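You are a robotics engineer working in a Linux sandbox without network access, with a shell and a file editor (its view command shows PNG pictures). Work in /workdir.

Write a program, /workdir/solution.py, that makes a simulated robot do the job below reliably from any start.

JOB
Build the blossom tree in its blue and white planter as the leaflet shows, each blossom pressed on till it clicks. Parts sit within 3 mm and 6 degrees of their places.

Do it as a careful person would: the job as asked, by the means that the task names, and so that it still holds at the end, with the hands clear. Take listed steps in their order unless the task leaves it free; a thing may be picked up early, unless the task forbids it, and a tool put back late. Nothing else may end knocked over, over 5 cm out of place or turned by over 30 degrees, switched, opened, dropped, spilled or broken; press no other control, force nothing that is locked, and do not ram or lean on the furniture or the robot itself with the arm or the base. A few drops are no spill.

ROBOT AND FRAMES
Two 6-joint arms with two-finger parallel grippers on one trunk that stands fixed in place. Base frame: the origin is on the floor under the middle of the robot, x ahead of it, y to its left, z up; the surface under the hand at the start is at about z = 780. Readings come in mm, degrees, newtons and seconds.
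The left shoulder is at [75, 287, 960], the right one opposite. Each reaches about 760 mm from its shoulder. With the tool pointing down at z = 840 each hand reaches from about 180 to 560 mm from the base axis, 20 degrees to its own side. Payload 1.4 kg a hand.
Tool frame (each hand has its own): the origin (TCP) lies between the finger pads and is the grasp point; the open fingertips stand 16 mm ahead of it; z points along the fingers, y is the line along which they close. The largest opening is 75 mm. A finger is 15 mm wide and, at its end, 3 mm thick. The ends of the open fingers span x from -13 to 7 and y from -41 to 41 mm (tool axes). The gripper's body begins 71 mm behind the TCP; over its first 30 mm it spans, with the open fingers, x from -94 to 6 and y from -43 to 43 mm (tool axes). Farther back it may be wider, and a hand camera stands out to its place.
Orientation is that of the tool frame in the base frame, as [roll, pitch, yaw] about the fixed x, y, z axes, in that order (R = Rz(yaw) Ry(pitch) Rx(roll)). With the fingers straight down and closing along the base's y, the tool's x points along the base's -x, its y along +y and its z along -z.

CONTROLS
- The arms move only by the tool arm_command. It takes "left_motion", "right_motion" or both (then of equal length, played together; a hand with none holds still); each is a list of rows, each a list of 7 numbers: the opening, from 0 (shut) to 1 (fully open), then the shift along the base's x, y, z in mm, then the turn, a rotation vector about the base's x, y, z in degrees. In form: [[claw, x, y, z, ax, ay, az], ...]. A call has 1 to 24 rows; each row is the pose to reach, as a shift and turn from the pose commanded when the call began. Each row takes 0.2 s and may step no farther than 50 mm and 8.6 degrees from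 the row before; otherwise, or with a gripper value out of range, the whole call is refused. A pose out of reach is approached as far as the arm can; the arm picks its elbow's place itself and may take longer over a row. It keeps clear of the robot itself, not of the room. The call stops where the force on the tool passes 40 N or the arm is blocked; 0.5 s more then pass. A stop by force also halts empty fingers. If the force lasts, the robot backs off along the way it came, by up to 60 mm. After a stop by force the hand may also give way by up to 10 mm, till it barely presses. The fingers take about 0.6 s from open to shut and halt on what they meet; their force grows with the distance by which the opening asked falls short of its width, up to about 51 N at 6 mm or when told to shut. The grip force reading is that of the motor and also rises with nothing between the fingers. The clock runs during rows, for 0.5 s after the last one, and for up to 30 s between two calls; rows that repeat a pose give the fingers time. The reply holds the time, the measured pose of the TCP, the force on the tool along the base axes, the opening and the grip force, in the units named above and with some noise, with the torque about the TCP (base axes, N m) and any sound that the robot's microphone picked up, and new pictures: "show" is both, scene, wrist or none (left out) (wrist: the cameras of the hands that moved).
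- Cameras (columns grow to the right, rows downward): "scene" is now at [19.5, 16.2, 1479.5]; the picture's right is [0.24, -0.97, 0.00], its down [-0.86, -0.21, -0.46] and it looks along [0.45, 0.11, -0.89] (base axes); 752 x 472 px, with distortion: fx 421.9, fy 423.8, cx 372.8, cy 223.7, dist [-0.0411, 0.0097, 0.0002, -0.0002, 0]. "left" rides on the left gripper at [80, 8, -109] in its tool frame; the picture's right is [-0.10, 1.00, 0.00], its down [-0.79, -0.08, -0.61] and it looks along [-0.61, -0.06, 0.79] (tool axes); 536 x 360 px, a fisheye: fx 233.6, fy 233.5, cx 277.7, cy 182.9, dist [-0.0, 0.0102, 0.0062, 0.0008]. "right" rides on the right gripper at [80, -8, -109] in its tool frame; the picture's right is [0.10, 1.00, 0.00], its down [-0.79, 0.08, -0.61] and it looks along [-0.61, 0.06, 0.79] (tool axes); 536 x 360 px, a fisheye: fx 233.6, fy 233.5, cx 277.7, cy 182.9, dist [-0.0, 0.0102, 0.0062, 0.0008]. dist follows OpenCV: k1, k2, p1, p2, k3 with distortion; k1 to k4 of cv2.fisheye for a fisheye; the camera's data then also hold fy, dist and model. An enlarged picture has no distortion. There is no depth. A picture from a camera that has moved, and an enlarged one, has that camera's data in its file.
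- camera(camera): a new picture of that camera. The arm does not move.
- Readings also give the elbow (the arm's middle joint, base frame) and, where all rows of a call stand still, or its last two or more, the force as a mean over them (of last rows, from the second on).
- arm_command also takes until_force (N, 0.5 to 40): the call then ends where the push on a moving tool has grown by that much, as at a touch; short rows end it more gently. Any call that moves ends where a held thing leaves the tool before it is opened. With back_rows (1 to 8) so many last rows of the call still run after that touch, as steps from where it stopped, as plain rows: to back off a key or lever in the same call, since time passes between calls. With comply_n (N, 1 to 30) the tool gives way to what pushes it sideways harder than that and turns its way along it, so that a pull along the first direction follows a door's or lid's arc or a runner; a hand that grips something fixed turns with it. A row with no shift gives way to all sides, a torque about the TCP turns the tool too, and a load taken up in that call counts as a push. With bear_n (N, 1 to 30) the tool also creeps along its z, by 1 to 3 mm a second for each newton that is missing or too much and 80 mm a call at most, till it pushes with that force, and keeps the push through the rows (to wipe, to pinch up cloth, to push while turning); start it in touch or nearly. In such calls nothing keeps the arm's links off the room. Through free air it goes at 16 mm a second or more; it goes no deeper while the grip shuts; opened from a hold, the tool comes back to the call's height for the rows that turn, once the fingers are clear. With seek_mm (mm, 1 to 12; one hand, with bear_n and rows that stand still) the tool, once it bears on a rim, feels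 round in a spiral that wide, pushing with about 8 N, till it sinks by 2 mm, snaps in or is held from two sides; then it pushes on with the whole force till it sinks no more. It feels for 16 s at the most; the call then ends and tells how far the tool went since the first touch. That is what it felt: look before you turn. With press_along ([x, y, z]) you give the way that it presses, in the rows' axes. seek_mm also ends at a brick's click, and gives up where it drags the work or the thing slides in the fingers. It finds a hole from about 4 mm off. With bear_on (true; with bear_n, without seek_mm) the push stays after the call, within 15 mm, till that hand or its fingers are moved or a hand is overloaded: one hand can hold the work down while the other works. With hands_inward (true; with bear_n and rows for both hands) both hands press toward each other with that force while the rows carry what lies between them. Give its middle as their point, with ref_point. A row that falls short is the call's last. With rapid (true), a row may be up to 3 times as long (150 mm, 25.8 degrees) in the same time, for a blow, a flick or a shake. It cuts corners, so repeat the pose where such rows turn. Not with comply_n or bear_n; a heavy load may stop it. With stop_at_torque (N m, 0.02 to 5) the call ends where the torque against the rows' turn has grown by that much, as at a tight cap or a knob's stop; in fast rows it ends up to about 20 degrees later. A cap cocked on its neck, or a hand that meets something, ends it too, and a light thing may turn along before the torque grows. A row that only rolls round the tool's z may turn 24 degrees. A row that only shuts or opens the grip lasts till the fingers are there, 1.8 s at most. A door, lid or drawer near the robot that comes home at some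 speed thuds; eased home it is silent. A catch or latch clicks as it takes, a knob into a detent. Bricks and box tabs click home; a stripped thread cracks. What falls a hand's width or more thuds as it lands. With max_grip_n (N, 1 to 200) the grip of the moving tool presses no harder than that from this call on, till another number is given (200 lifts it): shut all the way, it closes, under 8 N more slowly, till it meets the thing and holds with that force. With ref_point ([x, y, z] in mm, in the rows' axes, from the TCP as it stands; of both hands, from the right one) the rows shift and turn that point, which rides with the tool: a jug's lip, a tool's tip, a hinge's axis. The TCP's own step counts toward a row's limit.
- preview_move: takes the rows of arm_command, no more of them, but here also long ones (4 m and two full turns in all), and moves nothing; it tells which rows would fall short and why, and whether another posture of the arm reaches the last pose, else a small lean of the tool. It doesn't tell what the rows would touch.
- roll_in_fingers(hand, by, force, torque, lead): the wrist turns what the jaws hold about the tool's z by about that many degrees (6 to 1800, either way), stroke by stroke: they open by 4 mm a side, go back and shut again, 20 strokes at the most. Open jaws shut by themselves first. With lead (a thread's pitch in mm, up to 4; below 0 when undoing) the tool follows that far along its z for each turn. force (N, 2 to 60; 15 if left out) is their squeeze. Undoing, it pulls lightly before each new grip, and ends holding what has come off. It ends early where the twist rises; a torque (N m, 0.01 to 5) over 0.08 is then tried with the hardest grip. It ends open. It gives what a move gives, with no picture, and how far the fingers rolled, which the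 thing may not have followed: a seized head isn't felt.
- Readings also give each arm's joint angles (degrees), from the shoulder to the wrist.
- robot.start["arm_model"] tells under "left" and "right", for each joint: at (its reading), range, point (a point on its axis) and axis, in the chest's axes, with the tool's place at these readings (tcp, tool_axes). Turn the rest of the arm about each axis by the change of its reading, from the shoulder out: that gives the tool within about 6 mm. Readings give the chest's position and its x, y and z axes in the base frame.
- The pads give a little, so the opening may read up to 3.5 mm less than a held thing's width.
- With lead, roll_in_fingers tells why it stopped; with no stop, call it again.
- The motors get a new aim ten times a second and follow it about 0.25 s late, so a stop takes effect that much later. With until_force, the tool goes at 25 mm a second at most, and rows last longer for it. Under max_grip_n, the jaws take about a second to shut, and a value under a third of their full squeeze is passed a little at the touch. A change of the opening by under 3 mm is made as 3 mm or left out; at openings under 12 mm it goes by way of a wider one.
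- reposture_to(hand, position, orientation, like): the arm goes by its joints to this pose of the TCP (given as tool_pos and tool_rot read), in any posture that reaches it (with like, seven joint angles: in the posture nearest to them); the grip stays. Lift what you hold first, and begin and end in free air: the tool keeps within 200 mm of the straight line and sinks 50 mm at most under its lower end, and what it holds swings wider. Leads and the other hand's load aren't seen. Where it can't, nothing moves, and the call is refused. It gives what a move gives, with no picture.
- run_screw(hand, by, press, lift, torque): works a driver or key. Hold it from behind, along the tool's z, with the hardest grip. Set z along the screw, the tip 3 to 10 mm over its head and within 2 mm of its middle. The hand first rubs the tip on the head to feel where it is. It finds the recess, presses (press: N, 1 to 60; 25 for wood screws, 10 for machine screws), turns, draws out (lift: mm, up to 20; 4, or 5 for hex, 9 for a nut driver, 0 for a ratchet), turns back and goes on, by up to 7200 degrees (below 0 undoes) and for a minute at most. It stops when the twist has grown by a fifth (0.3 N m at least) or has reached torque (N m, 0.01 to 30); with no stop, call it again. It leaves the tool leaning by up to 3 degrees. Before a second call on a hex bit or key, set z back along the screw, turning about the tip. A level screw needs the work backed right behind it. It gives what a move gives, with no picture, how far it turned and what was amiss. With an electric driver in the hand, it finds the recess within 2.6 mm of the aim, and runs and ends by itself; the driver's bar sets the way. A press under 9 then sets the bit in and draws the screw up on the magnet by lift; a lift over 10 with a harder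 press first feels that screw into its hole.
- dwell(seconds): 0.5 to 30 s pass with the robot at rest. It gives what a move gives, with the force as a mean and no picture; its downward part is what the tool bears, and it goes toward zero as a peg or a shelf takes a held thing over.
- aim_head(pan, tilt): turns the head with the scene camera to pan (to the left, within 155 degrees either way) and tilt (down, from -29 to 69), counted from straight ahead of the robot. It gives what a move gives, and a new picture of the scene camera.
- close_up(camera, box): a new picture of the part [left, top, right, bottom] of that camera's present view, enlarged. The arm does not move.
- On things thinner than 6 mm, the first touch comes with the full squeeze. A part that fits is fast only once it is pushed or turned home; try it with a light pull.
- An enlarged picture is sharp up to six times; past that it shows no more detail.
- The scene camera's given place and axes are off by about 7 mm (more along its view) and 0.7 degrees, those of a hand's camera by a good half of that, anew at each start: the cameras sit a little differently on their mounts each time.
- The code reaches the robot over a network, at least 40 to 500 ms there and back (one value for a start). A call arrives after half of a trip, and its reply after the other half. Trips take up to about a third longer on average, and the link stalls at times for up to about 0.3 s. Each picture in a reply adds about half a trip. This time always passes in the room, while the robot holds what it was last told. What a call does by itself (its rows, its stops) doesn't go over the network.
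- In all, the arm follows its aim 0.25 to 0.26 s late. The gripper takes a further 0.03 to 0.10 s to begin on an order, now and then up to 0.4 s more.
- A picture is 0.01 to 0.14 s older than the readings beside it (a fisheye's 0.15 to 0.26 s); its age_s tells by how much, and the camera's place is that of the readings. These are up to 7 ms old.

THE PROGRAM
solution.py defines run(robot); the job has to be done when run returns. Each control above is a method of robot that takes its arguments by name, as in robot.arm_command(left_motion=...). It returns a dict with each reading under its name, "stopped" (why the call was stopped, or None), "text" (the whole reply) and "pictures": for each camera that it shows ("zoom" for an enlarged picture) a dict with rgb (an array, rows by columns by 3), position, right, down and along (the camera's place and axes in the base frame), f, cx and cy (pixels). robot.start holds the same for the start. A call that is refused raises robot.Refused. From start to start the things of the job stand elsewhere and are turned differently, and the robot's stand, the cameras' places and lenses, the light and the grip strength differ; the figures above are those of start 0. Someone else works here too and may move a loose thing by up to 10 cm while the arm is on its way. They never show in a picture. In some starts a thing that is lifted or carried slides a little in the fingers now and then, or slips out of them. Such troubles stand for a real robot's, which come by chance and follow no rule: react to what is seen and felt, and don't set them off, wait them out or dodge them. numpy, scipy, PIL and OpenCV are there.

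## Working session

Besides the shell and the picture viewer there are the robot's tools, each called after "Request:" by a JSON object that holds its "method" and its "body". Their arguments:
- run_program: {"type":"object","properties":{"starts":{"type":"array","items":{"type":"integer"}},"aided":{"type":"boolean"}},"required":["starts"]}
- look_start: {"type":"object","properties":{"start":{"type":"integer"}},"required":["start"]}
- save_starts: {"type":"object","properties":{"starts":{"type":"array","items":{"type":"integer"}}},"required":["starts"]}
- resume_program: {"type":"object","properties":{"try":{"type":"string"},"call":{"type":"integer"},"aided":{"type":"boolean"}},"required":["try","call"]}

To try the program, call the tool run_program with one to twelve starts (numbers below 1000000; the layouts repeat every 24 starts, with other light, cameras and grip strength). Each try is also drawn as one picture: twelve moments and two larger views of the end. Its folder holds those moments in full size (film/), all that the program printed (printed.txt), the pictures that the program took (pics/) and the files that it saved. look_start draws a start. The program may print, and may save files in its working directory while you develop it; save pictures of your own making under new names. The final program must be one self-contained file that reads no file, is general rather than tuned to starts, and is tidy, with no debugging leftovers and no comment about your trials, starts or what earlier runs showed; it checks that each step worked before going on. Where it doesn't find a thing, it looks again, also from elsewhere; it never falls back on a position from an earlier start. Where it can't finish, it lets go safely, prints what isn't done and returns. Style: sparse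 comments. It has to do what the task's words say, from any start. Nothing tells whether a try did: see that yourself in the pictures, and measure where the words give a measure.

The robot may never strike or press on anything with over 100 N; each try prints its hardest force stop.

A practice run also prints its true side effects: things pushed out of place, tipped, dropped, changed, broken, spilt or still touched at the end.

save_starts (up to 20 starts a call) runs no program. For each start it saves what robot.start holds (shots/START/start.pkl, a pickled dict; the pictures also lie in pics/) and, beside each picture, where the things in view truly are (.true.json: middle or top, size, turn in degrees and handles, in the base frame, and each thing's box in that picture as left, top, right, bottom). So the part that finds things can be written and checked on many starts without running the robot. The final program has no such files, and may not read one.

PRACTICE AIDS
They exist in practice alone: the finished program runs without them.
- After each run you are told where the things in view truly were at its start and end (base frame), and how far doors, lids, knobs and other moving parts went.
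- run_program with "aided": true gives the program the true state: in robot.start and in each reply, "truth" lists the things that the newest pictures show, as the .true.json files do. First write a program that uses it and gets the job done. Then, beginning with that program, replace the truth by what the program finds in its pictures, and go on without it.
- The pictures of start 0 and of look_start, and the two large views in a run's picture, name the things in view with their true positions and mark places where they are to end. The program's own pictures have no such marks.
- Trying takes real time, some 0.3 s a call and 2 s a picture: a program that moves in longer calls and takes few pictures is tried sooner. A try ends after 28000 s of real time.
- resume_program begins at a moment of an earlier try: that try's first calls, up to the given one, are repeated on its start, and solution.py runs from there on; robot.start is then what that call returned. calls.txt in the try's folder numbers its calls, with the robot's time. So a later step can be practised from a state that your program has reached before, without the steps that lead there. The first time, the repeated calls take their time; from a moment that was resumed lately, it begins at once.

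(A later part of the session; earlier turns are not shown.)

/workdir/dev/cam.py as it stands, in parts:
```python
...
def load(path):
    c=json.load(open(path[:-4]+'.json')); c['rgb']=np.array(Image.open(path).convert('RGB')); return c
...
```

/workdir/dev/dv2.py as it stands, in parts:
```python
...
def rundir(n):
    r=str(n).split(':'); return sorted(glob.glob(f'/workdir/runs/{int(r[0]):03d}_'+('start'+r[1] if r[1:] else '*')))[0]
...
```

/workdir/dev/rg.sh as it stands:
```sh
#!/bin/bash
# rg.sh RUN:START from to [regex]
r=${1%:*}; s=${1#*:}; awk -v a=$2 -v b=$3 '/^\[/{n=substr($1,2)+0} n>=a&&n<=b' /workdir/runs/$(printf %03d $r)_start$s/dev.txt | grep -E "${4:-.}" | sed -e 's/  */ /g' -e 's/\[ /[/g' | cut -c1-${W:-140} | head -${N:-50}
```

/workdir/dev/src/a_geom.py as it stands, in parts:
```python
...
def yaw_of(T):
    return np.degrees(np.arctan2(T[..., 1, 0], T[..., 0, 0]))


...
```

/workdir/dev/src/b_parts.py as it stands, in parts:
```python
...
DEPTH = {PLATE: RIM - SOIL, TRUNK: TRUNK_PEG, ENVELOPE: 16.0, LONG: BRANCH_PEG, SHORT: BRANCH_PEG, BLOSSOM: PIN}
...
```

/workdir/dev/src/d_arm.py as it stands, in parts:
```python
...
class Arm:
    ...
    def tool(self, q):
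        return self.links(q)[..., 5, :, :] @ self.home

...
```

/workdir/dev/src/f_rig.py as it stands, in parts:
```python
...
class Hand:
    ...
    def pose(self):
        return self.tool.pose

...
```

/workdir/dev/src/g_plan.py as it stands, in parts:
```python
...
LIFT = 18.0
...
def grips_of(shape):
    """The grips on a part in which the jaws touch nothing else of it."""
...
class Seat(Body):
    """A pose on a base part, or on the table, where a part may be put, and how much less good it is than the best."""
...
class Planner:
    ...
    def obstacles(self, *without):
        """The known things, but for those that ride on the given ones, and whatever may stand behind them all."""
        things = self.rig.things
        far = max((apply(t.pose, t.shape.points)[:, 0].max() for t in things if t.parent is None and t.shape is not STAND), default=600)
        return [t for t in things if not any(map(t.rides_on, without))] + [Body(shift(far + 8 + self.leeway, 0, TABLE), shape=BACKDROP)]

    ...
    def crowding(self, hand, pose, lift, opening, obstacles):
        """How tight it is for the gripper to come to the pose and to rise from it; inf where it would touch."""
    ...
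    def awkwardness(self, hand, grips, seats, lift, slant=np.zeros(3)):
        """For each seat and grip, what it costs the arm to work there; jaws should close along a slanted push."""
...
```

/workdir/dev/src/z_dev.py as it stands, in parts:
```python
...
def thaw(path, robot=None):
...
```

```bash
cd /workdir/dev; cat src/g_plan.py
```

```text
# ---------------------------------------------------------------- choosing grips and ways

HOVER = 65.0
RETREAT = 36.0
LIFT = 18.0
GAPE = 16.0
CLUTTER = TABLE + 80
EYE = vec(80, 0, -109)


class Grip:
    """A tool pose in a part's frame, the part's width there, a cost and the opening with which the jaws come and go."""

    def __init__(self, pose, width, cost, gape=GAPE):
        self.pose, self.width, self.cost, self.opening = pose, width, cost, width + gape


def gripper_points(opening):
    return np.vstack([FINGERS[0].skin + Y * opening / 2, FINGERS[1].skin - Y * opening / 2, PALM.skin])


def grips_across(point, axis, width, spins, tilts, cost=0.0, depth=6.0, gape=GAPE):
    """Grips whose jaws close square to the axis; at tilt 0 the fingers point against it."""
    axis = unit(vec(*axis))
    grips = []
    for closing in about(axis, spins) @ square_to(axis):
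        for pointing in about(closing, tilts) @ -axis:
            pose = frame(np.stack([np.cross(closing, pointing), closing, pointing], 1), point)
            grips.append(Grip(pose @ shift(2, 0, -depth), width, cost, gape))
    return grips


def grips_on_limb(nodes, index, part, spins, tilts, cost=0.0):
    a, b = np.array(nodes[index]), np.array(nodes[index + 1])
    node = a + part * (b - a)
    return grips_across(node[:3], (b - a)[:3], 2 * node[3], spins, tilts, cost)


def grips_when_lying(shape):
    """Grips with level jaws on each limb, for each way in which the part may lie on the table."""
    stub = [(0, 0, 2, 7.5), (0, 0, 16, 7)]
    limbs = {TRUNK: [STEM, TRUNK_TWIG, *TRUNK_ARMS, [(0, 0, -26, 7), (0, 0, -6, 7)]],
             LONG: [LONG_LIMB, LONG_TWIG, stub], SHORT: [SHORT_LIMB, SHORT_TWIG, stub],
             ENVELOPE: [[(0, 0, 36, 14), (0, 0, 56, 14)], [(-9, 0, 28, 28), (9, 0, 28, 28)]]}
    grips = []
    for rest, nodes in itertools.product(ways_to_lie(shape), limbs.get(shape, [])):
        for a, b in zip(np.array(nodes), np.array(nodes)[1:]):
            node, along = (a + b) / 2, rest[:3, :3] @ unit((b - a)[:3])
            point = apply(rest, node[:3])
            flat = frame(about(UP, angle_about(UP, square_to(UP), np.cross(along, UP))), point)
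            for tilt in np.arange(-60, 61, 7.5) if abs(along[2]) < 0.75 else ():
                depth = np.clip(17.5 - (point[2] - 2.5) / np.cos(np.radians(tilt)), 6, 15.5)
                for grip in grips_across((0, 0, 0), UP, 2 * node[3], [0, 180], [tilt], 1 + depth / 10, depth):
                    grip.pose = inv(rest) @ flat @ grip.pose
                    grips.append(grip)
    return grips


def in_sight(shape, grip):
    """The area of the gripped part that the hand's camera sees past the fingers."""
    points = apply(inv(grip.pose), shape.skin[::1 + len(shape.skin) // 250])
    fingers = [Body(shift(0, side * grip.width / 2, 0), shape=finger) for side, finger in zip((1, -1), FINGERS)]
    rays = unit(points[unhidden(EYE, points, fingers)] - EYE)
    return len(np.unique(np.floor(rays * 25) @ (1, 100, 10000)))


@functools.cache
def grips_of(shape):
    """The grips on a part in which the jaws touch nothing else of it."""
    round_about, steep, square = np.arange(0, 360, 15), np.arange(-70, 71, 10), np.r_[-140:-39:10, 40:141:10]
    if shape is PLATE:
        grips = grips_across(STONE + 24 * UP, UP, 26, round_about, steep)
    elif shape is TRUNK:
        grips = [grip for index, part, cost in ((1, 0.6, 0), (2, 0.5, 0), (2, 0.75, 0), (3, 0.6, 0.1), (4, 0.45, 0.3))
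                 for grip in grips_on_limb(STEM, index, part, round_about, np.arange(-90, 91, 10), cost)]
        grips += [grip for at in SOCKETS for grip in grips_across(at - 7 * UP, UP, 15.2, [0, 90, 180, 270], steep, 1.0)]
    elif shape is ENVELOPE:
        grips = (grips_across((0, 0, 48), UP, 5, [90, 270], steep, depth=9)
                 + grips_across((0, 0, 49), UP, 28, [0, 180], np.arange(-70, 71, 5), 0.1, depth=9))
        grips += [grip for x in (-8, 8) for grip in
                  grips_across((x, 0, 50), UP, 5, [90, 270], np.arange(-70, 71, 5), 0.5, depth=10, gape=8)]
    elif shape is BLOSSOM:
        spins, tilts = np.arange(0, 360, 36), np.arange(-97.5, 98, 7.5)
        grips = (grips_across((0, 0, 15.5), UP, 31, spins, tilts, depth=9)
                 + grips_across((0, 0, 15.5), UP, 32, spins + 18, tilts[1::2], 0.4, depth=9)
                 + grips_across((0, 0, 3.5), -UP, 12.2, spins, np.arange(-45, 46, 7.5), 0.5, depth=11.5))
    else:
        places = ([(LONG_LIMB, 0, 0.4, 1.5), (LONG_LIMB, 1, 0.5, 2.2), (LONG_LIMB, 1, 0.9, 1.0)] if shape is LONG else
                  [(SHORT_LIMB, 0, 0.7, 1.5), (SHORT_LIMB, 1, 0.2, 2.2), (SHORT_TWIG, 1, 0.2, 0.8)])
        knob = (LONG_PINS if shape is LONG else SHORT_PINS)[1] - 1.5 * UP
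        grips = (grips_across((0, 0, 9), UP, 14.5, round_about, steep, depth=10)
                 + grips_across(knob, UP, 10.4, round_about, steep, 0.4, depth=9))
        grips += [grip for nodes, index, part, cost in places for grip in grips_on_limb(nodes, index, part, round_about, square, cost)]
    way_in = np.array([backed(np.eye(4), distance) for distance in (0, 10, 20, 35)])
    grips = [g for g in grips + grips_when_lying(shape) if PALM.distance(apply(inv(g.pose), shape.skin), 5) > 1
             and shape.distance(apply(g.pose, gripper_points(g.width + 6)), 5) > 1
             and shape.distance(apply(g.pose @ way_in, gripper_points(g.opening)).reshape(-1, 3), 5) > 3]
    areas = np.array([in_sight(shape, grip) for grip in grips])
    for grip, share in zip(grips, areas / np.percentile(areas, 90)):
        grip.cost += 1.5 * ramp(share, 0.55, 0.2)
    return grips


def rough_grips(part):
    """Grips from any side on a blossom on the table, in which it may turn."""
    if part.shape is not BLOSSOM:
        return []
    grips = grips_across(part.middle, UP, 33, np.arange(0, 360, 15), np.arange(-60, 61, 10), depth=8)
    return [Grip(inv(part.pose) @ backed(grip.pose @ frame(about(X, lean)), abs(lean) / 3), 33, 2 + abs(lean) / 10, gape)
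            for grip in grips for lean, gape in ((0, GAPE), (0, 9), (-17, 9), (17, 9))]


def pinches(branch, pin):
    """Grips, in the branch's frame, with one jaw on a blossom and the other under the twig that bears it."""
    grips = []
    for R in (spin(np.arange(0, 360, 15))[:, None, None, :3, :3] @ about(X, [-12, 0, 12])[:, None]
              @ about(X, 90) @ about(UP, [0, 180])).reshape(-1, 3, 3):
        lean = np.degrees(np.arcsin(abs(R[2, 2])))
        for under in (10, 12, 14, 17, 20):
            pose, width = frame(R, pin + (22 - under) / 2 * UP) @ shift(2, 0, -10), 22 + under
            if branch.distance(apply(pose, gripper_points(width + 2)), 1) > 0:
                grips.append(Grip(pose, width, (under - 10) / 10 + lean / 30))
                break
    return grips


def strain(hand, poses, lean=0):
    """How awkward it is to hold the tool at these poses; inf where it cannot be done within the lean."""
    q = hand.exact_posture(poses)
    eased = q - np.clip(hand.overbent(q), -lean, lean)[..., None] * PITCH
    room = hand.arm.room(q)
    sight = np.degrees(np.arcsin(rotate(poses[..., :3, :3], unit(hand.camera.nominal[:3, 3]))[..., 2]))
    cost = (ramp(room, 20, 5) + 3 * ramp(room, 5, -10) + 1.5 * ramp(q[..., 2], 48, 21) + ramp(sight, 30, 0)
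            + ramp(sight, 32, 100) + ((q[..., 4] - 90) / 70) ** 2 + (q[..., 5] / 200) ** 2)
    return np.where(hand.arm.room(eased) > np.where(lean, 2.5, 5), cost, np.inf)


def over_table(poses, openings):
    """Whether the gripper's corners clear the table at these poses."""
    rises = poses[..., 2, :]
    corners = [(x, openings / 2 + y, z, 0) for x, y, z in ((-1.9, 0, 16), (3.4, 0, 16), (-6, 1, 13), (7, 1, 13), (-18, 3, 0))]
    return np.all([rises[..., 3] + rises[..., 0] * x - np.abs(rises[..., 1]) * y + rises[..., 2] * z > TABLE + margin
                   for x, y, z, margin in corners + [(-94, 46, -61, 18), (98, 21, -101, 18)]], 0)


def off_robot(points):
    """The least distance from the points to the deck that carries the arms, and to the shoulders on it."""
    x, y, z = points.reshape(-1, 3).T
    deck = np.hypot(np.maximum(x - 155, 0), np.maximum(z - 885, 0))
    shoulder = norm(np.c_[x - 75, np.abs(y) - 287, np.maximum(z - 1000, 0)]) - 60
    return min(deck.min(), shoulder.min())


def backed(pose, distance):
    return pose @ shift(0, 0, -distance)


class Seat(Body):
    """A pose on a base part, or on the table, where a part may be put, and how much less good it is than the best."""

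    def __init__(self, base, local, cost=0.0):
        super().__init__(local, base)
        self.cost = cost


class Plan:
    def __init__(self, hand, grip, seat, cost):
        self.hand, self.grip, self.seat, self.cost = hand, grip, seat, cost


def cheapest_chain(cost, extra, goals, legs):
    """The least total and the (place, hold) pairs of a chain of shared holds from place 0 to one of the last places."""
    final = np.arange(len(cost)) >= len(cost) - goals
    togo, layers = np.where(final, extra, np.inf), []
    for _ in range(legs):
        layers.append(cost + togo[:, None])
        togo = extra + np.where(final, 0, (cost + layers[-1].min(0)).min(1))
        total, togo[0] = togo[0], np.inf
    place, chain = 0, []
    while np.isfinite(total) and not final[place]:
        onward = layers.pop()
        hold = (cost[place] + onward.min(0)).argmin()
        chain += [(place, hold), (onward[:, hold].argmin(), hold)]
        place = chain[-1][0]
    return total, chain


class Planner:
    def __init__(self, rig):
        self.rig, self.failures, self.leeway = rig, [], 0

    def obstacles(self, *without):
        """The known things, but for those that ride on the given ones, and whatever may stand behind them all."""
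        things = self.rig.things
        far = max((apply(t.pose, t.shape.points)[:, 0].max() for t in things if t.parent is None and t.shape is not STAND), default=600)
        return [t for t in things if not any(map(t.rides_on, without))] + [Body(shift(far + 8 + self.leeway, 0, TABLE), shape=BACKDROP)]

    def dislike(self, hand, poses):
        """A cost for tool poses near those at which this hand has failed before."""
        offs = [(poses - pose)[..., :3, :] / (0.7, 0.7, 0.7, 15) for failed, pose in self.failures if failed is hand]
        return sum(1.2 * np.exp(-np.square(off).sum((-1, -2))) for off in offs)

    def swept(self, hand, q, opening, load=()):
        """Points of the gripper and of its load at each posture."""
        points = [apply(inv(hand.pose) @ thing.pose, thing.shape.skin) for thing in load]
        return apply(hand.reached(q), np.vstack(points + [gripper_points(opening)]))

    def clearance(self, hand, q, points, obstacles, far):
        links, far = hand.arm.links(q), min(far, off_robot(points) - 12)
        limbs = [apply(links[:, i + 1], body.shape.skin).reshape(-1, 3) for i, body in enumerate(hand.limbs)]
        points = np.vstack([points.reshape(-1, 3)] + limbs)
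        for body in obstacles:
            far += body.shape.margin
            near = points[norm(points - body.middle) < body.shape.radius + max(far, 0)]
            far = body.shape.distance(apply(inv(body.pose), near), far) - body.shape.margin
        return far

    def crowding(self, hand, pose, lift, opening, obstacles):
        """How tight it is for the gripper to come to the pose and to rise from it; inf where it would touch."""
        q = hand.posture(np.array([pose, backed(pose, 15), backed(pose, RETREAT), moved(pose, lift * UP)]))
        points = self.swept(hand, q, opening)
        fingers, palm = points[..., :-len(PALM.skin), 2].min(), points[..., -len(PALM.skin):, 2].min()
        if fingers < TABLE or palm < TABLE + 18:
            return np.inf
        free = self.clearance(hand, q, points, obstacles, 14)
        return np.inf if free < 2 else 1.5 * ramp(free, 14, 2) ** 2 + 0.4 * ramp(palm, CLUTTER, TABLE + 18) + ramp(fingers, TABLE + 3, TABLE)

    def awkwardness(self, hand, grips, seats, lift, slant=np.zeros(3)):
        """For each seat and grip, what it costs the arm to work there; jaws should close along a slanted push."""
        at = np.array([seat.pose for seat in seats])[:, None] @ np.array([grip.pose for grip in grips])
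        cost = np.full(at.shape[:2], np.inf)
        place, hold = np.nonzero(over_table(at, np.array([grip.opening for grip in grips])))
        at, loose = at[place, hold], np.array([seat.parent is None for seat in seats])[place]
        if len(at):
            dislike = self.dislike(hand, at)
            cost[place, hold] = (0.5 * strain(hand, at, 5 * loose) + 0.4 * strain(hand, moved(at, lift * UP), 15 * loose)
                                 + 0.1 * strain(hand, backed(at, RETREAT), 18) + np.where(loose & (dislike > 2), np.inf, dislike)
                                 + 4 * ~loose * norm(np.cross(at[:, :3, 1], slant)))
        return cost + [grip.cost / 2 for grip in grips]

    def choose(self, part, goals, stops=(), slant=np.zeros(3)):
        """The first leg of the best way to bring the part to one of the goals, if need be by way of stops, or None."""
        rig, lift = self.rig, DEPTH[part.shape] + LIFT
        others = self.obstacles(part)
        riders = [thing for thing in rig.things if thing.rides_on(part) and thing is not part]
        stops = [seat for seat in stops if self.has_room(part, seat, others)]
        seats = [Seat(None, part.pose), *stops, *goals]
        places, holds, cost = np.array([seat.pose for seat in seats]), [], []
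        for hand in rig.hands:
            grips = grips_of(part.shape) + [Grip(inv(part.local), hand.width, 0, hand.gape)] * (hand.held is part)
            holds += [(hand, grip) for grip in grips]
            cost.append(self.awkwardness(hand, grips, seats, lift, slant))
            if isinstance(part.parent, Tool):
                cost[-1][0] = np.inf
                cost[-1][0, -1] = 0 if hand.held is part else np.inf
        cost, extra = np.hstack(cost), np.array([seat.cost for seat in seats])
        shared = np.isfinite(cost).sum(0) > 1
        cost, holds = cost[:, shared], list(itertools.compress(holds, shared))
        checked = cost == 0
        for _ in range(4000 if holds else 0):
            total, chain = cheapest_chain(cost, extra, len(goals), 4 if stops else 1)
            if not chain:
                break
            for place, hold in chain:
                if not checked[place, hold]:
                    hand, grip = holds[hold]
                    near = others + riders if place == 0 else others
                    cost[place, hold] += self.crowding(hand, places[place] @ grip.pose, lift, grip.opening, near)
                    checked[place, hold] = True
                    break
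            else:
                return Plan(*holds[chain[0][1]], seats[chain[1][0]], total)
        return None

    def cheapest(self, options, seat, lift, obstacles):
        """The best of the options (cost, hand, grip in the seat's frame) that leave the gripper room, or None."""
        plan = None
        for cost, hand, grip in sorted(options, key=lambda option: option[0]):
            best = plan.cost if plan else np.inf
            if cost < best:
                cost += self.crowding(hand, seat.pose @ grip.pose, lift, grip.opening, obstacles)
            if cost < best:
                plan = Plan(hand, grip, seat, cost)
        return plan

    def pick(self, part, grips, lift):
        """The best way to take a part from the table, whatever is to follow, or None."""
        seat = Seat(None, part.pose)
        options = [(cost, hand, grip) for hand in self.rig.hands
                   for cost, grip in zip(self.awkwardness(hand, grips, [seat], lift)[0], grips)]
        return self.cheapest(options, seat, lift, self.obstacles(part))

    def ease(self, part):
        plan = self.pick(part, grips_of(part.shape), DEPTH[part.shape] + LIFT)
        return plan.cost if plan else np.inf

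    def has_room(self, part, seat, others):
        points = apply(seat.pose, part.shape.skin)
        if seat.parent:
            points = points[points[:, 2] > seat.pose[2, 3] + DEPTH[part.shape] + 4]
        need = 4 if seat.parent else 15
        return all(other.shape.distance(apply(inv(other.pose), points), need) >= need for other in others)

    def pinch(self, branch, pin):
        """The best way to squeeze a blossom onto this pin of a branch, or None."""
        options = []
        for grip, hand in itertools.product(pinches(branch.shape, pin), self.rig.hands):
            pose = branch.pose @ grip.pose
            cost = strain(hand, pose) + 0.1 * strain(hand, backed(pose, RETREAT), 18) + self.dislike(hand, pose)
            options.append((grip.cost + cost, hand, grip))
        return self.cheapest(options, Seat(branch, np.eye(4)), 0, self.obstacles())

    def insight(self, eye, hand, seat):
        """How much a camera at eye adds to the hand's own, for setting what it holds into the seat."""
        part, base, place = hand.held, seat.parent, seat.pose[:3, 3]
        scene = hand.bodies + [thing for thing in self.rig.things if thing not in (part, base) and thing.shape is not PLATE]
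        rim = apply(base.pose, base.shape.skin)
        rim = rim[(norm(rim - place) < 1.5 * part.shape.radius) & (rim[:, 2] > place[2] - 25)]
        seen = [share_seen(eye, points[::1 + len(points) // 50], scene) for points in (apply(part.pose, part.shape.skin), rim)]
        return min(seen) * norm(np.cross(unit(eye - place), unit(hand.camera.pose[:3, 3] - place)))

    def viewpoints(self, hand, seat):
        """Postures, the best first, in which the other hand sees more than the head of this hand's work at the seat."""
        spotter, place = self.rig.other(hand), seat.pose[:3, 3] + 15 * UP
        R = (about(UP, np.arange(0, 360, 20))[:, None, None] @ about(Y, np.arange(100, 171, 14))[:, None]
             @ about(UP, np.arange(0, 360, 45))).reshape(-1, 3, 3)
        poses = np.vstack([frame(R, place - R @ (20, 0, distance)) for distance in (150, 220)])
        poses = poses[spotter.arm.room(spotter.exact_posture(poses)) > 8]
        eyes = (poses @ spotter.camera.local)[:, :3, 3]
        poses, eyes = poses[eyes[:, 2] > place[2] + 45], eyes[eyes[:, 2] > place[2] + 45]
        gain = np.array([self.insight(eye, hand, seat) for eye in eyes]) - norm(eyes - place) / 1500
        least = self.insight(self.rig.head.pose[:3, 3], hand, seat)
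        obstacles = self.obstacles() + hand.bodies
        for i in np.argsort(-gain):
            q = spotter.posture(poses[i:i + 1])
            points = self.swept(spotter, q, spotter.width)
            if gain[i] > least and points[..., 2].min() > CLUTTER and self.clearance(spotter, q, points, obstacles, 50) >= 50:
                yield q[0]

    def vantages(self, place):
        """Hands and postures whose cameras look down on the place from different sides."""
        for yaw in (90, -90, 45, -45, 135, -135, 0):
            pose = frame(about(UP, yaw) @ about(Y, 180), (*place, TABLE)) @ shift(110, 0, -210)
            hand = min(self.rig.hands, key=lambda hand: strain(hand, pose))
            if strain(hand, pose) < np.inf and self.crowding(hand, pose, 0, hand.width, self.obstacles()) < 0.1:
                yield hand, hand.posture(pose)

    def room_around(self, hand, q):
        """The gap between the hand in this posture, with its load, and the table or the nearest thing."""
        load = [thing for thing in self.rig.things if thing.rides_on(hand.tool)]
        points = self.swept(hand, q[None], max(hand.width, hand.opening), load)
        return self.clearance(hand, q[None], points, self.obstacles(hand.tool), min(50, points[..., 2].min() - TABLE))

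    def route(self, hand, goal):
        """Postures that lead to the goal, clear of the known things and above the unknown ones."""
        if not np.isfinite(goal).all():
            raise Trouble(f'the {hand.side} arm cannot reach that far')
        load = [thing for thing in self.rig.things if thing.rides_on(hand.tool)]
        obstacles = self.obstacles(hand.tool) + self.rig.other(hand).bodies
        opening = max(hand.width, hand.opening)
        ends = np.array([hand.q, goal])
        places = hand.reached(ends)[:, :3, 3]
        tight = [self.clearance(hand, q[None], self.swept(hand, q[None], opening, load), obstacles, 25) for q in ends]
        chance = np.random.default_rng(0)

        def clear(a, b):
            q = np.linspace(a, b, int(np.abs(b - a).max() / 2.5) + 2)[1:]
            away = norm(hand.reached(q)[:, None, :3, 3] - places)
            need = np.minimum((0.6 * np.array(tight) + 0.1 * away).min(1), 20)
            points = self.swept(hand, q, opening, load)
            if (points[..., 2].min(1) < np.minimum(CLUTTER, TABLE + away.min(1) * 0.8)).any():
                return False
            return all(self.clearance(hand, q[i:i + 3], points[i:i + 3], obstacles, 20) >= need[i:i + 3].min()
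                       for i in range(0, len(q), 3))

        for attempt in range(150):
            rise = np.minimum(chance.uniform(0.5, 1.5, (2, 1)) * 2 * attempt, 35) * vec(0, -1, 0.2, 0.4, 0, 0)
            vias = ends + rise + chance.normal(0, min(attempt / 3, 15), (2, 6)) * (attempt > 8)
            way = [hand.q, *vias[:2 * (attempt > 0)], goal]
            if (attempt == 0 or hand.arm.room(vias).min() > 0) and all(map(clear, way, way[1:])):
                return way[1:]
        raise Trouble(f'there is no free way for the {hand.side} arm')
```

```bash
cd /workdir/dev; N=40 ./rg.sh 34:12 460 480; python3 - <<'E'
import pickle,numpy as np
np.set_printoptions(precision=1,suppress=True,linewidth=200)
L=pickle.load(open('/workdir/runs/034_start12/log.pkl','rb'))
for e in L:
    if 467<=e['n']<=479:
        print(e['n'],e['call'],e.get('right_joint angles'),e.get('right_tool_pos'),e.get('stopped'))
        if 'out of reach' in e['text']: print('   ',[l for l in e['text'].split('\n') if 'reach' in l][0][:400]); print('   ',e['kw'].get('right_motion')[-1], len(e['kw'].get('right_motion')))
        if 'move' in e: print('    move', e['move'][1:5])
E
```

```text
[460] grasp err [-1.43 -1.4 -0.41]
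[461] grasp err [0.21 -0.65 1.12]
[462] HEARD heard: snap
[462] squeezed 12 33.7 [0.4 -0.1 -1. ]
[467] look140 0.9s trunk:0.98(0.1,0.3) short branch:0.97(0.2,1.3) blossom:0.97(1.0,1.4) finger:0.93 finger:0.87 planter:1.00(0.1,0.1) moss p
[467] left [8.44 -31.98 34.1 ] 0.8089300260448427
[467] CHECKPOINT 467
[467] PLAN blossom right 0.7 31 [-3.11 4.28 23.05] [0.22 -0.31 -0.92] goal
[471] HEARD right hand out of reach, approached as far as the arm can: row 4 (row 4: the arm can't take that pose from this posture; short b
[471] TROUBLE the right arm stopped: out of reach
[473] CHECKPOINT 473
[473] PLAN blossom right 1.9 31 [-3.11 4.28 23.05] [0.22 -0.31 -0.92] goal
[475] HEARD right hand out of reach, approached as far as the arm can: row 15 (row 15: joint 6 at its end (1 is at the shoulder); short by 1
[475] TROUBLE the right arm stopped: out of reach
[477] CHECKPOINT 477
[477] PLAN blossom right 2.4 31 [-1.9 0.62 24.5 ] [0. 0. -1.] goal
[478] HEARD right hand out of reach, approached as far as the arm can: row 3 (row 3: joint 1, 6 at its end (1 is at the shoulder); short by 
[478] TROUBLE the right arm stopped: out of reach
[480] CHECKPOINT 480
[480] PLAN blossom right 2.8 31 [-3. -0.98 24.16] [0.12 0.04 -0.99] goal
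467 close_up None None None
468 arm_command [-20.1, -20.3, 0.0, 100.2, 49.9, 90.1, 0.0] [356.2, -408.4, 1122.7] None
469 arm_command [-20.0, -20.3, 0.0, 100.2, 49.9, 90.1, 0.0] [356.2, -408.4, 1122.7] None
    move (array([ 26. ,  16.2, 143.4, -60.1,  61.3,  86.2]), array([-20., -20., 100.,  50.,  90.,   0.]), array([-20. , -19.9,  99.8,  49.8,  90. ,  -0.2]), array([-20. , -20. ,  99.7,  50. ,  90. ,  -0. ]))
470 arm_command [-10.9, -62.2, 0.0, 89.8, 32.0, 81.2, 11.4] [138.0, -280.4, 1410.9] None
471 arm_command [24.6, -54.8, 0.0, 95.6, 33.1, 115.3, 1.8] [222.6, -302.2, 1357.0] None
    right hand out of reach, approached as far as the arm can: row 4 (row 4: the arm can't take that pose from this posture; short by 18.0 mm and 3.0 degrees)
    [0.6267, 209.8736, 7.0087, -459.481, -18.6304, 90.0716, -4.2448] 24
472 arm_command [25.6, -54.8, 0.0, 95.7, 33.1, 117.5, 1.1] [223.4, -306.2, 1355.2] None
473 reposture_to [26.3, -54.9, 0.0, 95.7, 33.0, 118.2, 0.9] [223.4, -306.6, 1355.4] None
474 arm_command [106.2, -46.7, 0.0, 97.1, -41.1, 95.0, 77.0] [25.0, -281.2, 1582.1] None
475 arm_command [159.3, -41.9, 0.0, 98.4, -83.5, 75.9, 116.6] [130.2, -410.8, 1533.8] None
    right hand out of reach, approached as far as the arm can: row 15 (row 15: joint 6 at its end (1 is at the shoulder); short by 15.0 mm and 6.0 degrees)
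    [0.6267, 201.2697, -86.1828, -151.314, 82.1394, 4.2638, 132.4778] 24
476 arm_command [161.7, -41.9, 0.0, 98.7, -83.5, 74.7, 115.2] [130.8, -410.0, 1532.3] None
477 reposture_to [161.2, -42.0, 0.0, 98.7, -83.5, 74.7, 115.2] [129.6, -410.7, 1532.5] None
478 arm_command [172.0, -42.0, 0.0, 98.7, -80.9, 74.3, 117.6] [142.5, -394.8, 1536.1] None
    right hand out of reach, approached as far as the arm can: row 3 (row 3: joint 1, 6 at its end (1 is at the shoulder); short by 13.0 mm and 9.0 degrees)
    [0.6267, -66.8719, 162.8106, 46.8478, 31.9125, -33.9374, 172.1974] 24
479 arm_command [172.0, -42.0, 0.0, 98.7, -80.9, 74.3, 117.8] [142.4, -394.7, 1536.2] None
```

```bash
cd /workdir/dev; N=70 ./rg.sh 34:4 120 200 'PLAN|TROUB|width|grasp|lifted|left |CHECK|ASIDE'; cat dv2.py | head -60; cat feas.py
```

```text
[127] left [-0.14 0.13 -0.16 0.08 0.01 0.04]
[127] CHECKPOINT 127
[127] CHECKPOINT 127
[127] PLAN envelope left 12.6 28 [0. -5.62 56.31] [0. 0.42 -0.91] STOP
[137] grasp err [-0.48 -0.51 -0.78]
[138] width 27.8 28
[141] lifted 11 1.1 27.8 burden -0.1
[142] lifted 34.0 0.1 27.8 burden 0.1
[149] TROUBLE the left arm cannot reach that far
[151] CHECKPOINT 151
[151] PLAN envelope left 12.8 27.3 [0.64 -0.44 60.71] [-0.02 0.34 -0.94] STOP
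[160] left [-8.34 10.05 -2.63 3.15 1.65 -18.69]
[160] CHECKPOINT 160
[160] PLAN envelope right 4.6 5 [16.95 -0. 54.9 ] [-0.77 0. -0.64] goal
[170] grasp err [-1.19 -0.51 0.55]
[171] grasp err [-0.52 -0.25 0.24]
[172] width 0.0 5
[172] TROUBLE the right hand missed the envelope
[176] CHECKPOINT 176
[176] PLAN envelope right 5.8 5 [16.95 -0. 54.9 ] [-0.77 0. -0.64] goal
[183] grasp err [-1.14 -1.06 -0.27]
[184] grasp err [-0.58 0.58 0.55]
[185] width 0.0 5
[185] TROUBLE the right hand missed the envelope
[189] CHECKPOINT 189
[189] PLAN envelope right 13.1 28 [0. -4.96 56.77] [0. 0.34 -0.94] STOP
[196] grasp err [-0.46 0.05 -0.6 ]
[197] width 0.0 28
[197] TROUBLE the right hand missed the envelope
import glob,json,pickle,os,sys,time
from PIL import Image
HERE='/workdir/dev/'
for _f in sorted(glob.glob(HERE+'src/[a-z]_*.py')):
    if not os.path.basename(_f)[0] in os.environ.get('SKIP',''): exec(compile(open(_f).read(),_f,'exec'))
np.set_printoptions(precision=2,suppress=True,linewidth=170)
def shot(s): return pickle.load(open(f'/workdir/shots/{s}/start.pkl','rb'))

def rundir(n):
    r=str(n).split(':'); return sorted(glob.glob(f'/workdir/runs/{int(r[0]):03d}_'+('start'+r[1] if r[1:] else '*')))[0]
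def look_of(run,n): return thaw(f'{rundir(run)}/F{n:03d}.pk')
def log_of(run): return pickle.load(open(rundir(run)+'/log.pkl','rb'))
def sheet(ims,cols,scale=1):
    if scale!=1: ims=[cv2.resize(i,None,fx=scale,fy=scale,interpolation=cv2.INTER_AREA) for i in ims]
    h=max(i.shape[0] for i in ims);w=max(i.shape[1] for i in ims)
    ims=[np.pad(i,((0,h-i.shape[0]),(0,w-i.shape[1]),(0,0))) for i in ims]
    while len(ims)%cols: ims.append(ims[0]*0)
    Image.fromarray(np.vstack([np.hstack(ims[i:i+cols]) for i in range(0,len(ims),cols)])).save(HERE+'m.png')
Belief.fit=_fit
Dev.out=sys.stdout
def true_of(s):
    th={}
    for c in ['scene','left','right']:
        for t in json.load(open(f'/workdir/shots/{s}/pics/000_{c}.true.json'))['things']: th[t['name'],tuple(t['centre'])]=t
    return list(th.values())
def wire(im,v,b,col=(255,0,255)):
    for a,c in zip(b.shape.first,b.shape.first[1:]):
        P=apply(b.pose,b.shape.points[a:c]); 
        for i,j in {tuple(sorted((s[k],s[k-1]))) for s in ConvexHull(P).simplices for k in range(3)}:
            cv2.polylines(im,[v.project(np.linspace(P[i],P[j],12)).astype(np.int32)],False,col,1)
    return im
def pic_of(f):
    c=json.load(open(f[:-4]+'.json')); c['rgb']=np.array(Image.open(f).convert('RGB')); return c
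from dv2 import *
class FakeRobot:
    def __init__(s,st): s.start=st
def world(s):
    os.chdir('/tmp'); st=shot(s); job=Job(FakeRobot(st)); job.lost=[]; rig=job.rig; T=true_of(s)
    def put(b,t):
        b.local=frame(about(UP,t['yaw']),t['centre'])@frame(p=-b.shape.middle); rig.things.append(b)
        if b.shape is BLOSSOM and t['tilt']>20:
            r=spin({0:76}.get(s,t['yaw']))@ways_to_lie(BLOSSOM)[t['tilt']>100]; b.local=moved(r,vec(*t['centre'][:2],780)-apply(r,BLOSSOM.middle)*(1,1,0))
    g=lambda n:[t for t in T if t['name']==n]
    K=job.racked[0]; put(job.planter,g('planter')[0]); put(job.steps[0].parts[0],g('moss plate')[0]); put(K,g('tree trunk')[0]); K.local[2,3]=818
    for b,t in zip(job.blossoms,g('blossom')): put(b,t)
    for t in g('blossom tree leaflet')[:1]: put(Body(shape=STAND),t)
    job.rack.local=frame(about(UP,yaw_of(K.pose)),K.pose[:3,3])@shift(20,-55,-RACK_TOP); rig.things+=[job.rack]+job.racked[1:]
    for b in job.racked: b.parent=job.rack; b.local=shift(*ON_RACK[b.shape],RACK_TOP)
    job.lost=[b for b in job.blossoms if b not in rig.things]
    if os.environ.get('JIT'):
        r=np.random.default_rng(int(os.environ['JIT'])*100+s)
        for h in rig.hands: h.tool.errors=np.r_[r.normal(0,1,6)*(.8,.4,.5,1.3,2,2),np.zeros(6)]
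        job.planter.local=moved(job.planter.local@spin(r.uniform(-8,8)),vec(r.uniform(-5,25),r.uniform(-15,15),0))
        job.rack.local=moved(job.rack.local@spin(r.uniform(-8,8)),vec(r.uniform(-35,35),r.uniform(-10,40),0))
    for h in rig.hands: pose_hand(h,PARK)
    return job
def pose_hand(h,q):
    h.q=q.copy(); h.belief.drive(h.tool,h.q)
    for body, link in zip(h.limbs, h.arm.links(h.q)[1:]): body.local = link
def describe(p):
    g=p.grip.pose
    return '%s%.1f w%.0f t%.0f'%(p.hand.side[0],p.cost,p.grip.width,180-tilt_of(g))
if __name__=='__main__':
  for s in map(int,sys.argv[1:]) if sys.argv[1:] else range(24):
    job=world(s); o=[];t0=time.time(); M=job.steps[0].parts[0]; job.clearings=[apply(M.pose,(x,0,0))[:2] for x in (0,-50,50)]
    for step in job.steps:
        d=''
        if step is job.steps[1]:
            for b in job.hemmed_in():
                p=job.planner.choose(b,job.table_stops(b,job.clearings[:3])); d+='(NOC)' if p is None else '(C%.1f)'%p.cost
                if p: b.local=p.seat.local
        if not any(p in job.rig.things and p.parent in(None,job.rack) for p in step.parts): o.append('-'); continue
        for i in range(5):
            try: part,p=job.choose(step) or (_ for _ in ()).throw(Trouble())
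            except Trouble: d+='NONE'; part=step.parts[0]; p=Plan(None,None,step.goals[0],0); 
            else: d+=describe(p) if part.shape is not BLOSSOM else '%s%.1f'%(p.hand.side[0],p.cost)
            if 'NONE' in d and part.shape is BLOSSOM: break
            part.parent,part.local=p.seat.parent,p.seat.local
            if p.seat in step.goals: step.part=part; job.fast+=[part]*(part.shape is BLOSSOM); break
            d+='>T ' if p.seat.parent is None else '>S '
            if part.shape is BLOSSOM and abs(tilt_of(part.pose)-90)<1: r=spin(yaw_of(part.pose@frame(about(Y,90))))@ways_to_lie(BLOSSOM)[0]; part.local=moved(r,vec(*part.pose[:2,3],780)); d+='!'
        if part.shape is BLOSSOM and step.base.shape is not TRUNK: p=job.pinch_plan(step); d+='[%s]'%('NO' if p is None else '%s%.1f'%(p.hand.side[0],p.cost))
        o.append(d)
    print('%2d'%s,'|'.join(o),'%.0fs'%(time.time()-t0),flush=True)
```

View /workdir/runs/034_start4/film.png

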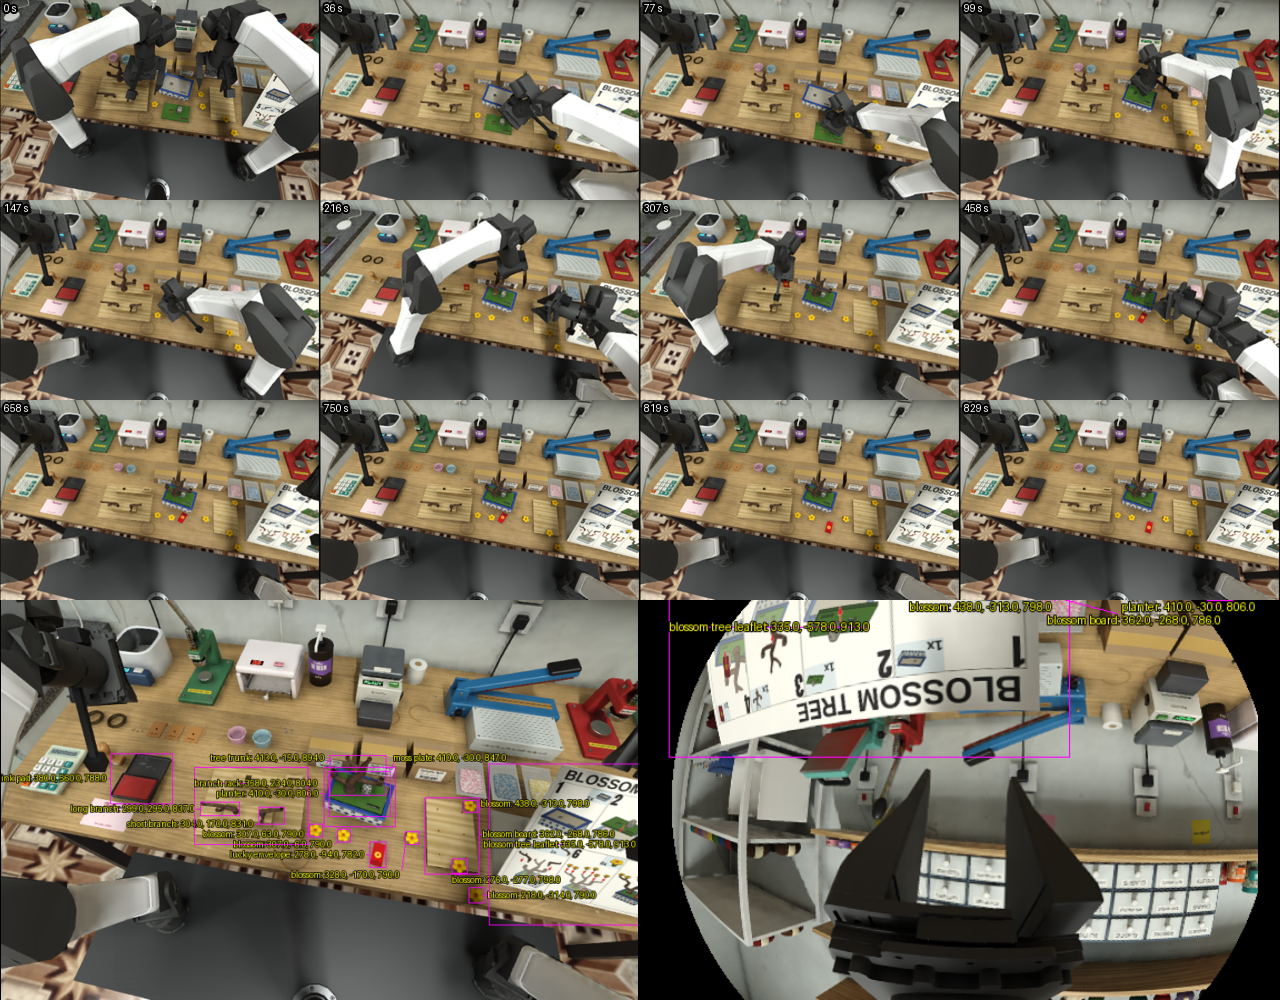

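```bash
cd /workdir/dev; N=30 ./rg.sh 34:4 149 172 'look' | cut -c1-130; cat > q1.py <<'E'
from dv2 import *
job,_=thaw(rundir('34:4')+'/C127.pk',robot=object())
P=job.planner; step=job.steps[2]; part=step.parts[0]; lift=DEPTH[part.shape]+LIFT
print(part.pose[:3,3],yaw_of(part.pose),[g.pose[:3,3] for g in step.goals], job.rack.pose[:3,3], P.obstacles()[-1].pose[:3,3])
others=P.obstacles(part)
for hand in job.rig.hands:
    print(hand.side,hand.tool.offset)
    grips=grips_of(part.shape); seats=[Seat(None,part.pose)]+step.goals
    c=P.awkwardness(hand,grips,seats,lift)
    for gi in (1,2):
      ok=np.nonzero(np.isfinite(c[0]+c[gi]))[0]
      for i in ok:
        g=grips[i]
        a=[P.crowding(hand,s.pose@g.pose,lift,g.opening,others) for s in (seats[0],seats[gi])]
        if np.isfinite(a[1]) or np.isfinite(a[0]) and 0: print(gi,g.width,g.pose[:3,2].round(2),g.pose[:3,3].round(),c[0,i].round(1),c[gi,i].round(1),np.round(a,1))
    for gi in (1,2):
      for i in np.nonzero(np.isfinite(c[gi]))[0]:
        g=grips[i]; a=P.crowding(hand,seats[gi].pose@g.pose,lift,g.opening,others)
        if np.isfinite(a): print('  goal ok',gi,g.width,g.pose[:3,2].round(2),g.pose[:3,3].round(),c[0,i].round(1),c[gi,i].round(1),round(a,1))
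E
python3 q1.py | head -60
```

```text
[149] look56 0.3s planter:0.94(0.1,0.0) moss plate:1.00(0.0,0.0) envelope:0.79(1.5,0.5) blossom:0.97(0.1,0.0)
[149] look57 0.3s planter:0.94(0.1,0.0) moss plate:1.00(0.0,0.0) envelope:0.96(3.6,3.0) blossom:0.97(0.1,0.0)
[155] look58 0.2s planter:0.96(0.1,0.1) moss plate:0.60(0.1,0.0) trunk:0.92(0.1,0.0) envelope:1.00(1.3,3.5) blossom:1.00(0.3,0.1)
[160] look59 0.6s planter:0.96(0.0,0.1) moss plate:0.89(0.2,0.2) trunk:1.00(0.1,0.0) envelope:0.00(1.4,0.3) blossom:0.97(0.1,0.1) 
[160] look60 0.6s planter:0.96(0.0,0.1) moss plate:0.89(0.2,0.2) trunk:1.00(0.1,0.0) envelope:0.00(1.4,0.3) blossom:0.97(0.1,0.1) 
[160] look61 0.6s planter:0.96(0.3,0.1) moss plate:0.89(0.2,0.2) trunk:1.00(0.1,0.0) envelope:0.88(15.4,19.1) blossom:0.97(0.3,0.0
[166] look62 0.6s planter:0.96(0.1,0.0) moss plate:1.00(0.1,0.2) trunk:0.70(0.2,0.1) envelope:0.70(1.0,2.1) blossom:1.00(0.1,0.0) 
[166] look63 0.8s planter:0.96(0.0,0.0) moss plate:1.00(0.1,0.2) trunk:0.70(0.2,0.1) envelope:0.73(1.8,2.6) blossom:1.00(0.0,0.0) 
[166] look64 0.6s planter:0.96(0.1,0.0) moss plate:1.00(0.1,0.2) trunk:0.70(0.2,0.1) envelope:0.72(2.0,2.9) blossom:1.00(0.0,0.0) 
[169] look65 0.6s planter:0.91(0.2,0.0) moss plate:1.00(0.1,0.1) trunk:0.96(0.0,0.1) envelope:0.72(1.2,0.9) blossom:1.00(0.0,0.0) 
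[169] look66 0.6s planter:0.91(0.1,0.0) moss plate:1.00(0.1,0.1) trunk:0.96(0.0,0.1) envelope:0.72(1.1,1.1) blossom:1.00(0.0,0.0) 
[169] look67 0.6s planter:0.91(0.1,0.0) moss plate:1.00(0.1,0.1) trunk:0.96(0.0,0.1) envelope:0.73(1.2,1.3) blossom:1.00(0.0,0.0) 
[412.55 143.05 818.37] -84.59630815746681 [array([368.13, -63.19, 817.97]), array([368.13, -63.19, 817.97])] [347.88 237.02 780.04] [475.65   0.   780.  ]
left [-0.57  0.14  0.72  2.94  0.18 -0.77]
right [ 0.46  0.18  0.06  2.01 -0.42 -1.  ]
1 5 [-0.94  0.   -0.34] [ 9. -0. 49.] 2.0 2.1 [inf 1.8]
1 5 [-0.94  0.   -0.34] [ 2. -0. 52.] 2.0 2.1 [inf 1.7]
1 5 [-0.91  0.   -0.42] [ 2. -0. 52.] 2.0 2.0 [inf 1.7]
1 5 [-0.94  0.   -0.34] [18. -0. 52.] 2.1 2.4 [inf 0.7]
1 5 [-0.91  0.   -0.42] [18. -0. 52.] 2.0 2.1 [inf 0.8]
1 5 [-0.87  0.   -0.5 ] [18. -0. 53.] 2.0 2.1 [inf 0.8]
1 5 [-0.82  0.   -0.57] [17. -0. 54.] 1.9 2.0 [inf 0.7]
1 5 [-0.77  0.   -0.64] [17. -0. 55.] 1.7 1.8 [inf 0.8]
1 5 [-0.71  0.   -0.71] [16. -0. 56.] 1.5 1.5 [inf 1.5]
  goal ok 1 5 [-0.94  0.   -0.34] [ 9. -0. 49.] 2.0 2.1 1.8
  goal ok 1 5 [-0.94  0.   -0.34] [ 2. -0. 52.] 2.0 2.1 1.7
  goal ok 1 5 [-0.91  0.   -0.42] [ 2. -0. 52.] 2.0 2.0 1.7
  goal ok 1 5 [-0.94  0.   -0.34] [18. -0. 52.] 2.1 2.4 0.7
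  goal ok 1 5 [-0.91  0.   -0.42] [18. -0. 52.] 2.0 2.1 0.8
  goal ok 1 5 [-0.87  0.   -0.5 ] [18. -0. 53.] 2.0 2.1 0.8
  goal ok 1 5 [-0.82  0.   -0.57] [17. -0. 54.] 1.9 2.0 0.7
  goal ok 1 5 [-0.77  0.   -0.64] [17. -0. 55.] 1.7 1.8 0.8
  goal ok 1 5 [-0.71  0.   -0.71] [16. -0. 56.] 1.5 1.5 1.5
  goal ok 2 5 [ 0.94 -0.   -0.34] [-9.  0. 49.] inf 2.1 1.8
  goal ok 2 5 [ 0.94 -0.   -0.34] [-18.   0.  52.] inf 2.4 0.7
  goal ok 2 5 [ 0.91 -0.   -0.42] [-18.   0.  52.] inf 2.1 0.8
  goal ok 2 5 [ 0.87 -0.   -0.5 ] [-18.   0.  53.] inf 2.1 0.8
  goal ok 2 5 [ 0.82 -0.   -0.57] [-17.   0.  54.] inf 2.0 0.7
  goal ok 2 5 [ 0.77 -0.   -0.64] [-17.   0.  55.] inf 1.8 0.8
  goal ok 2 5 [ 0.71 -0.   -0.71] [-16.   0.  56.] inf 1.5 1.5
  goal ok 2 5 [ 0.94 -0.   -0.34] [-2.  0. 52.] inf 2.1 1.7
  goal ok 2 5 [ 0.91 -0.   -0.42] [-2.  0. 52.] inf 2.0 1.7
```

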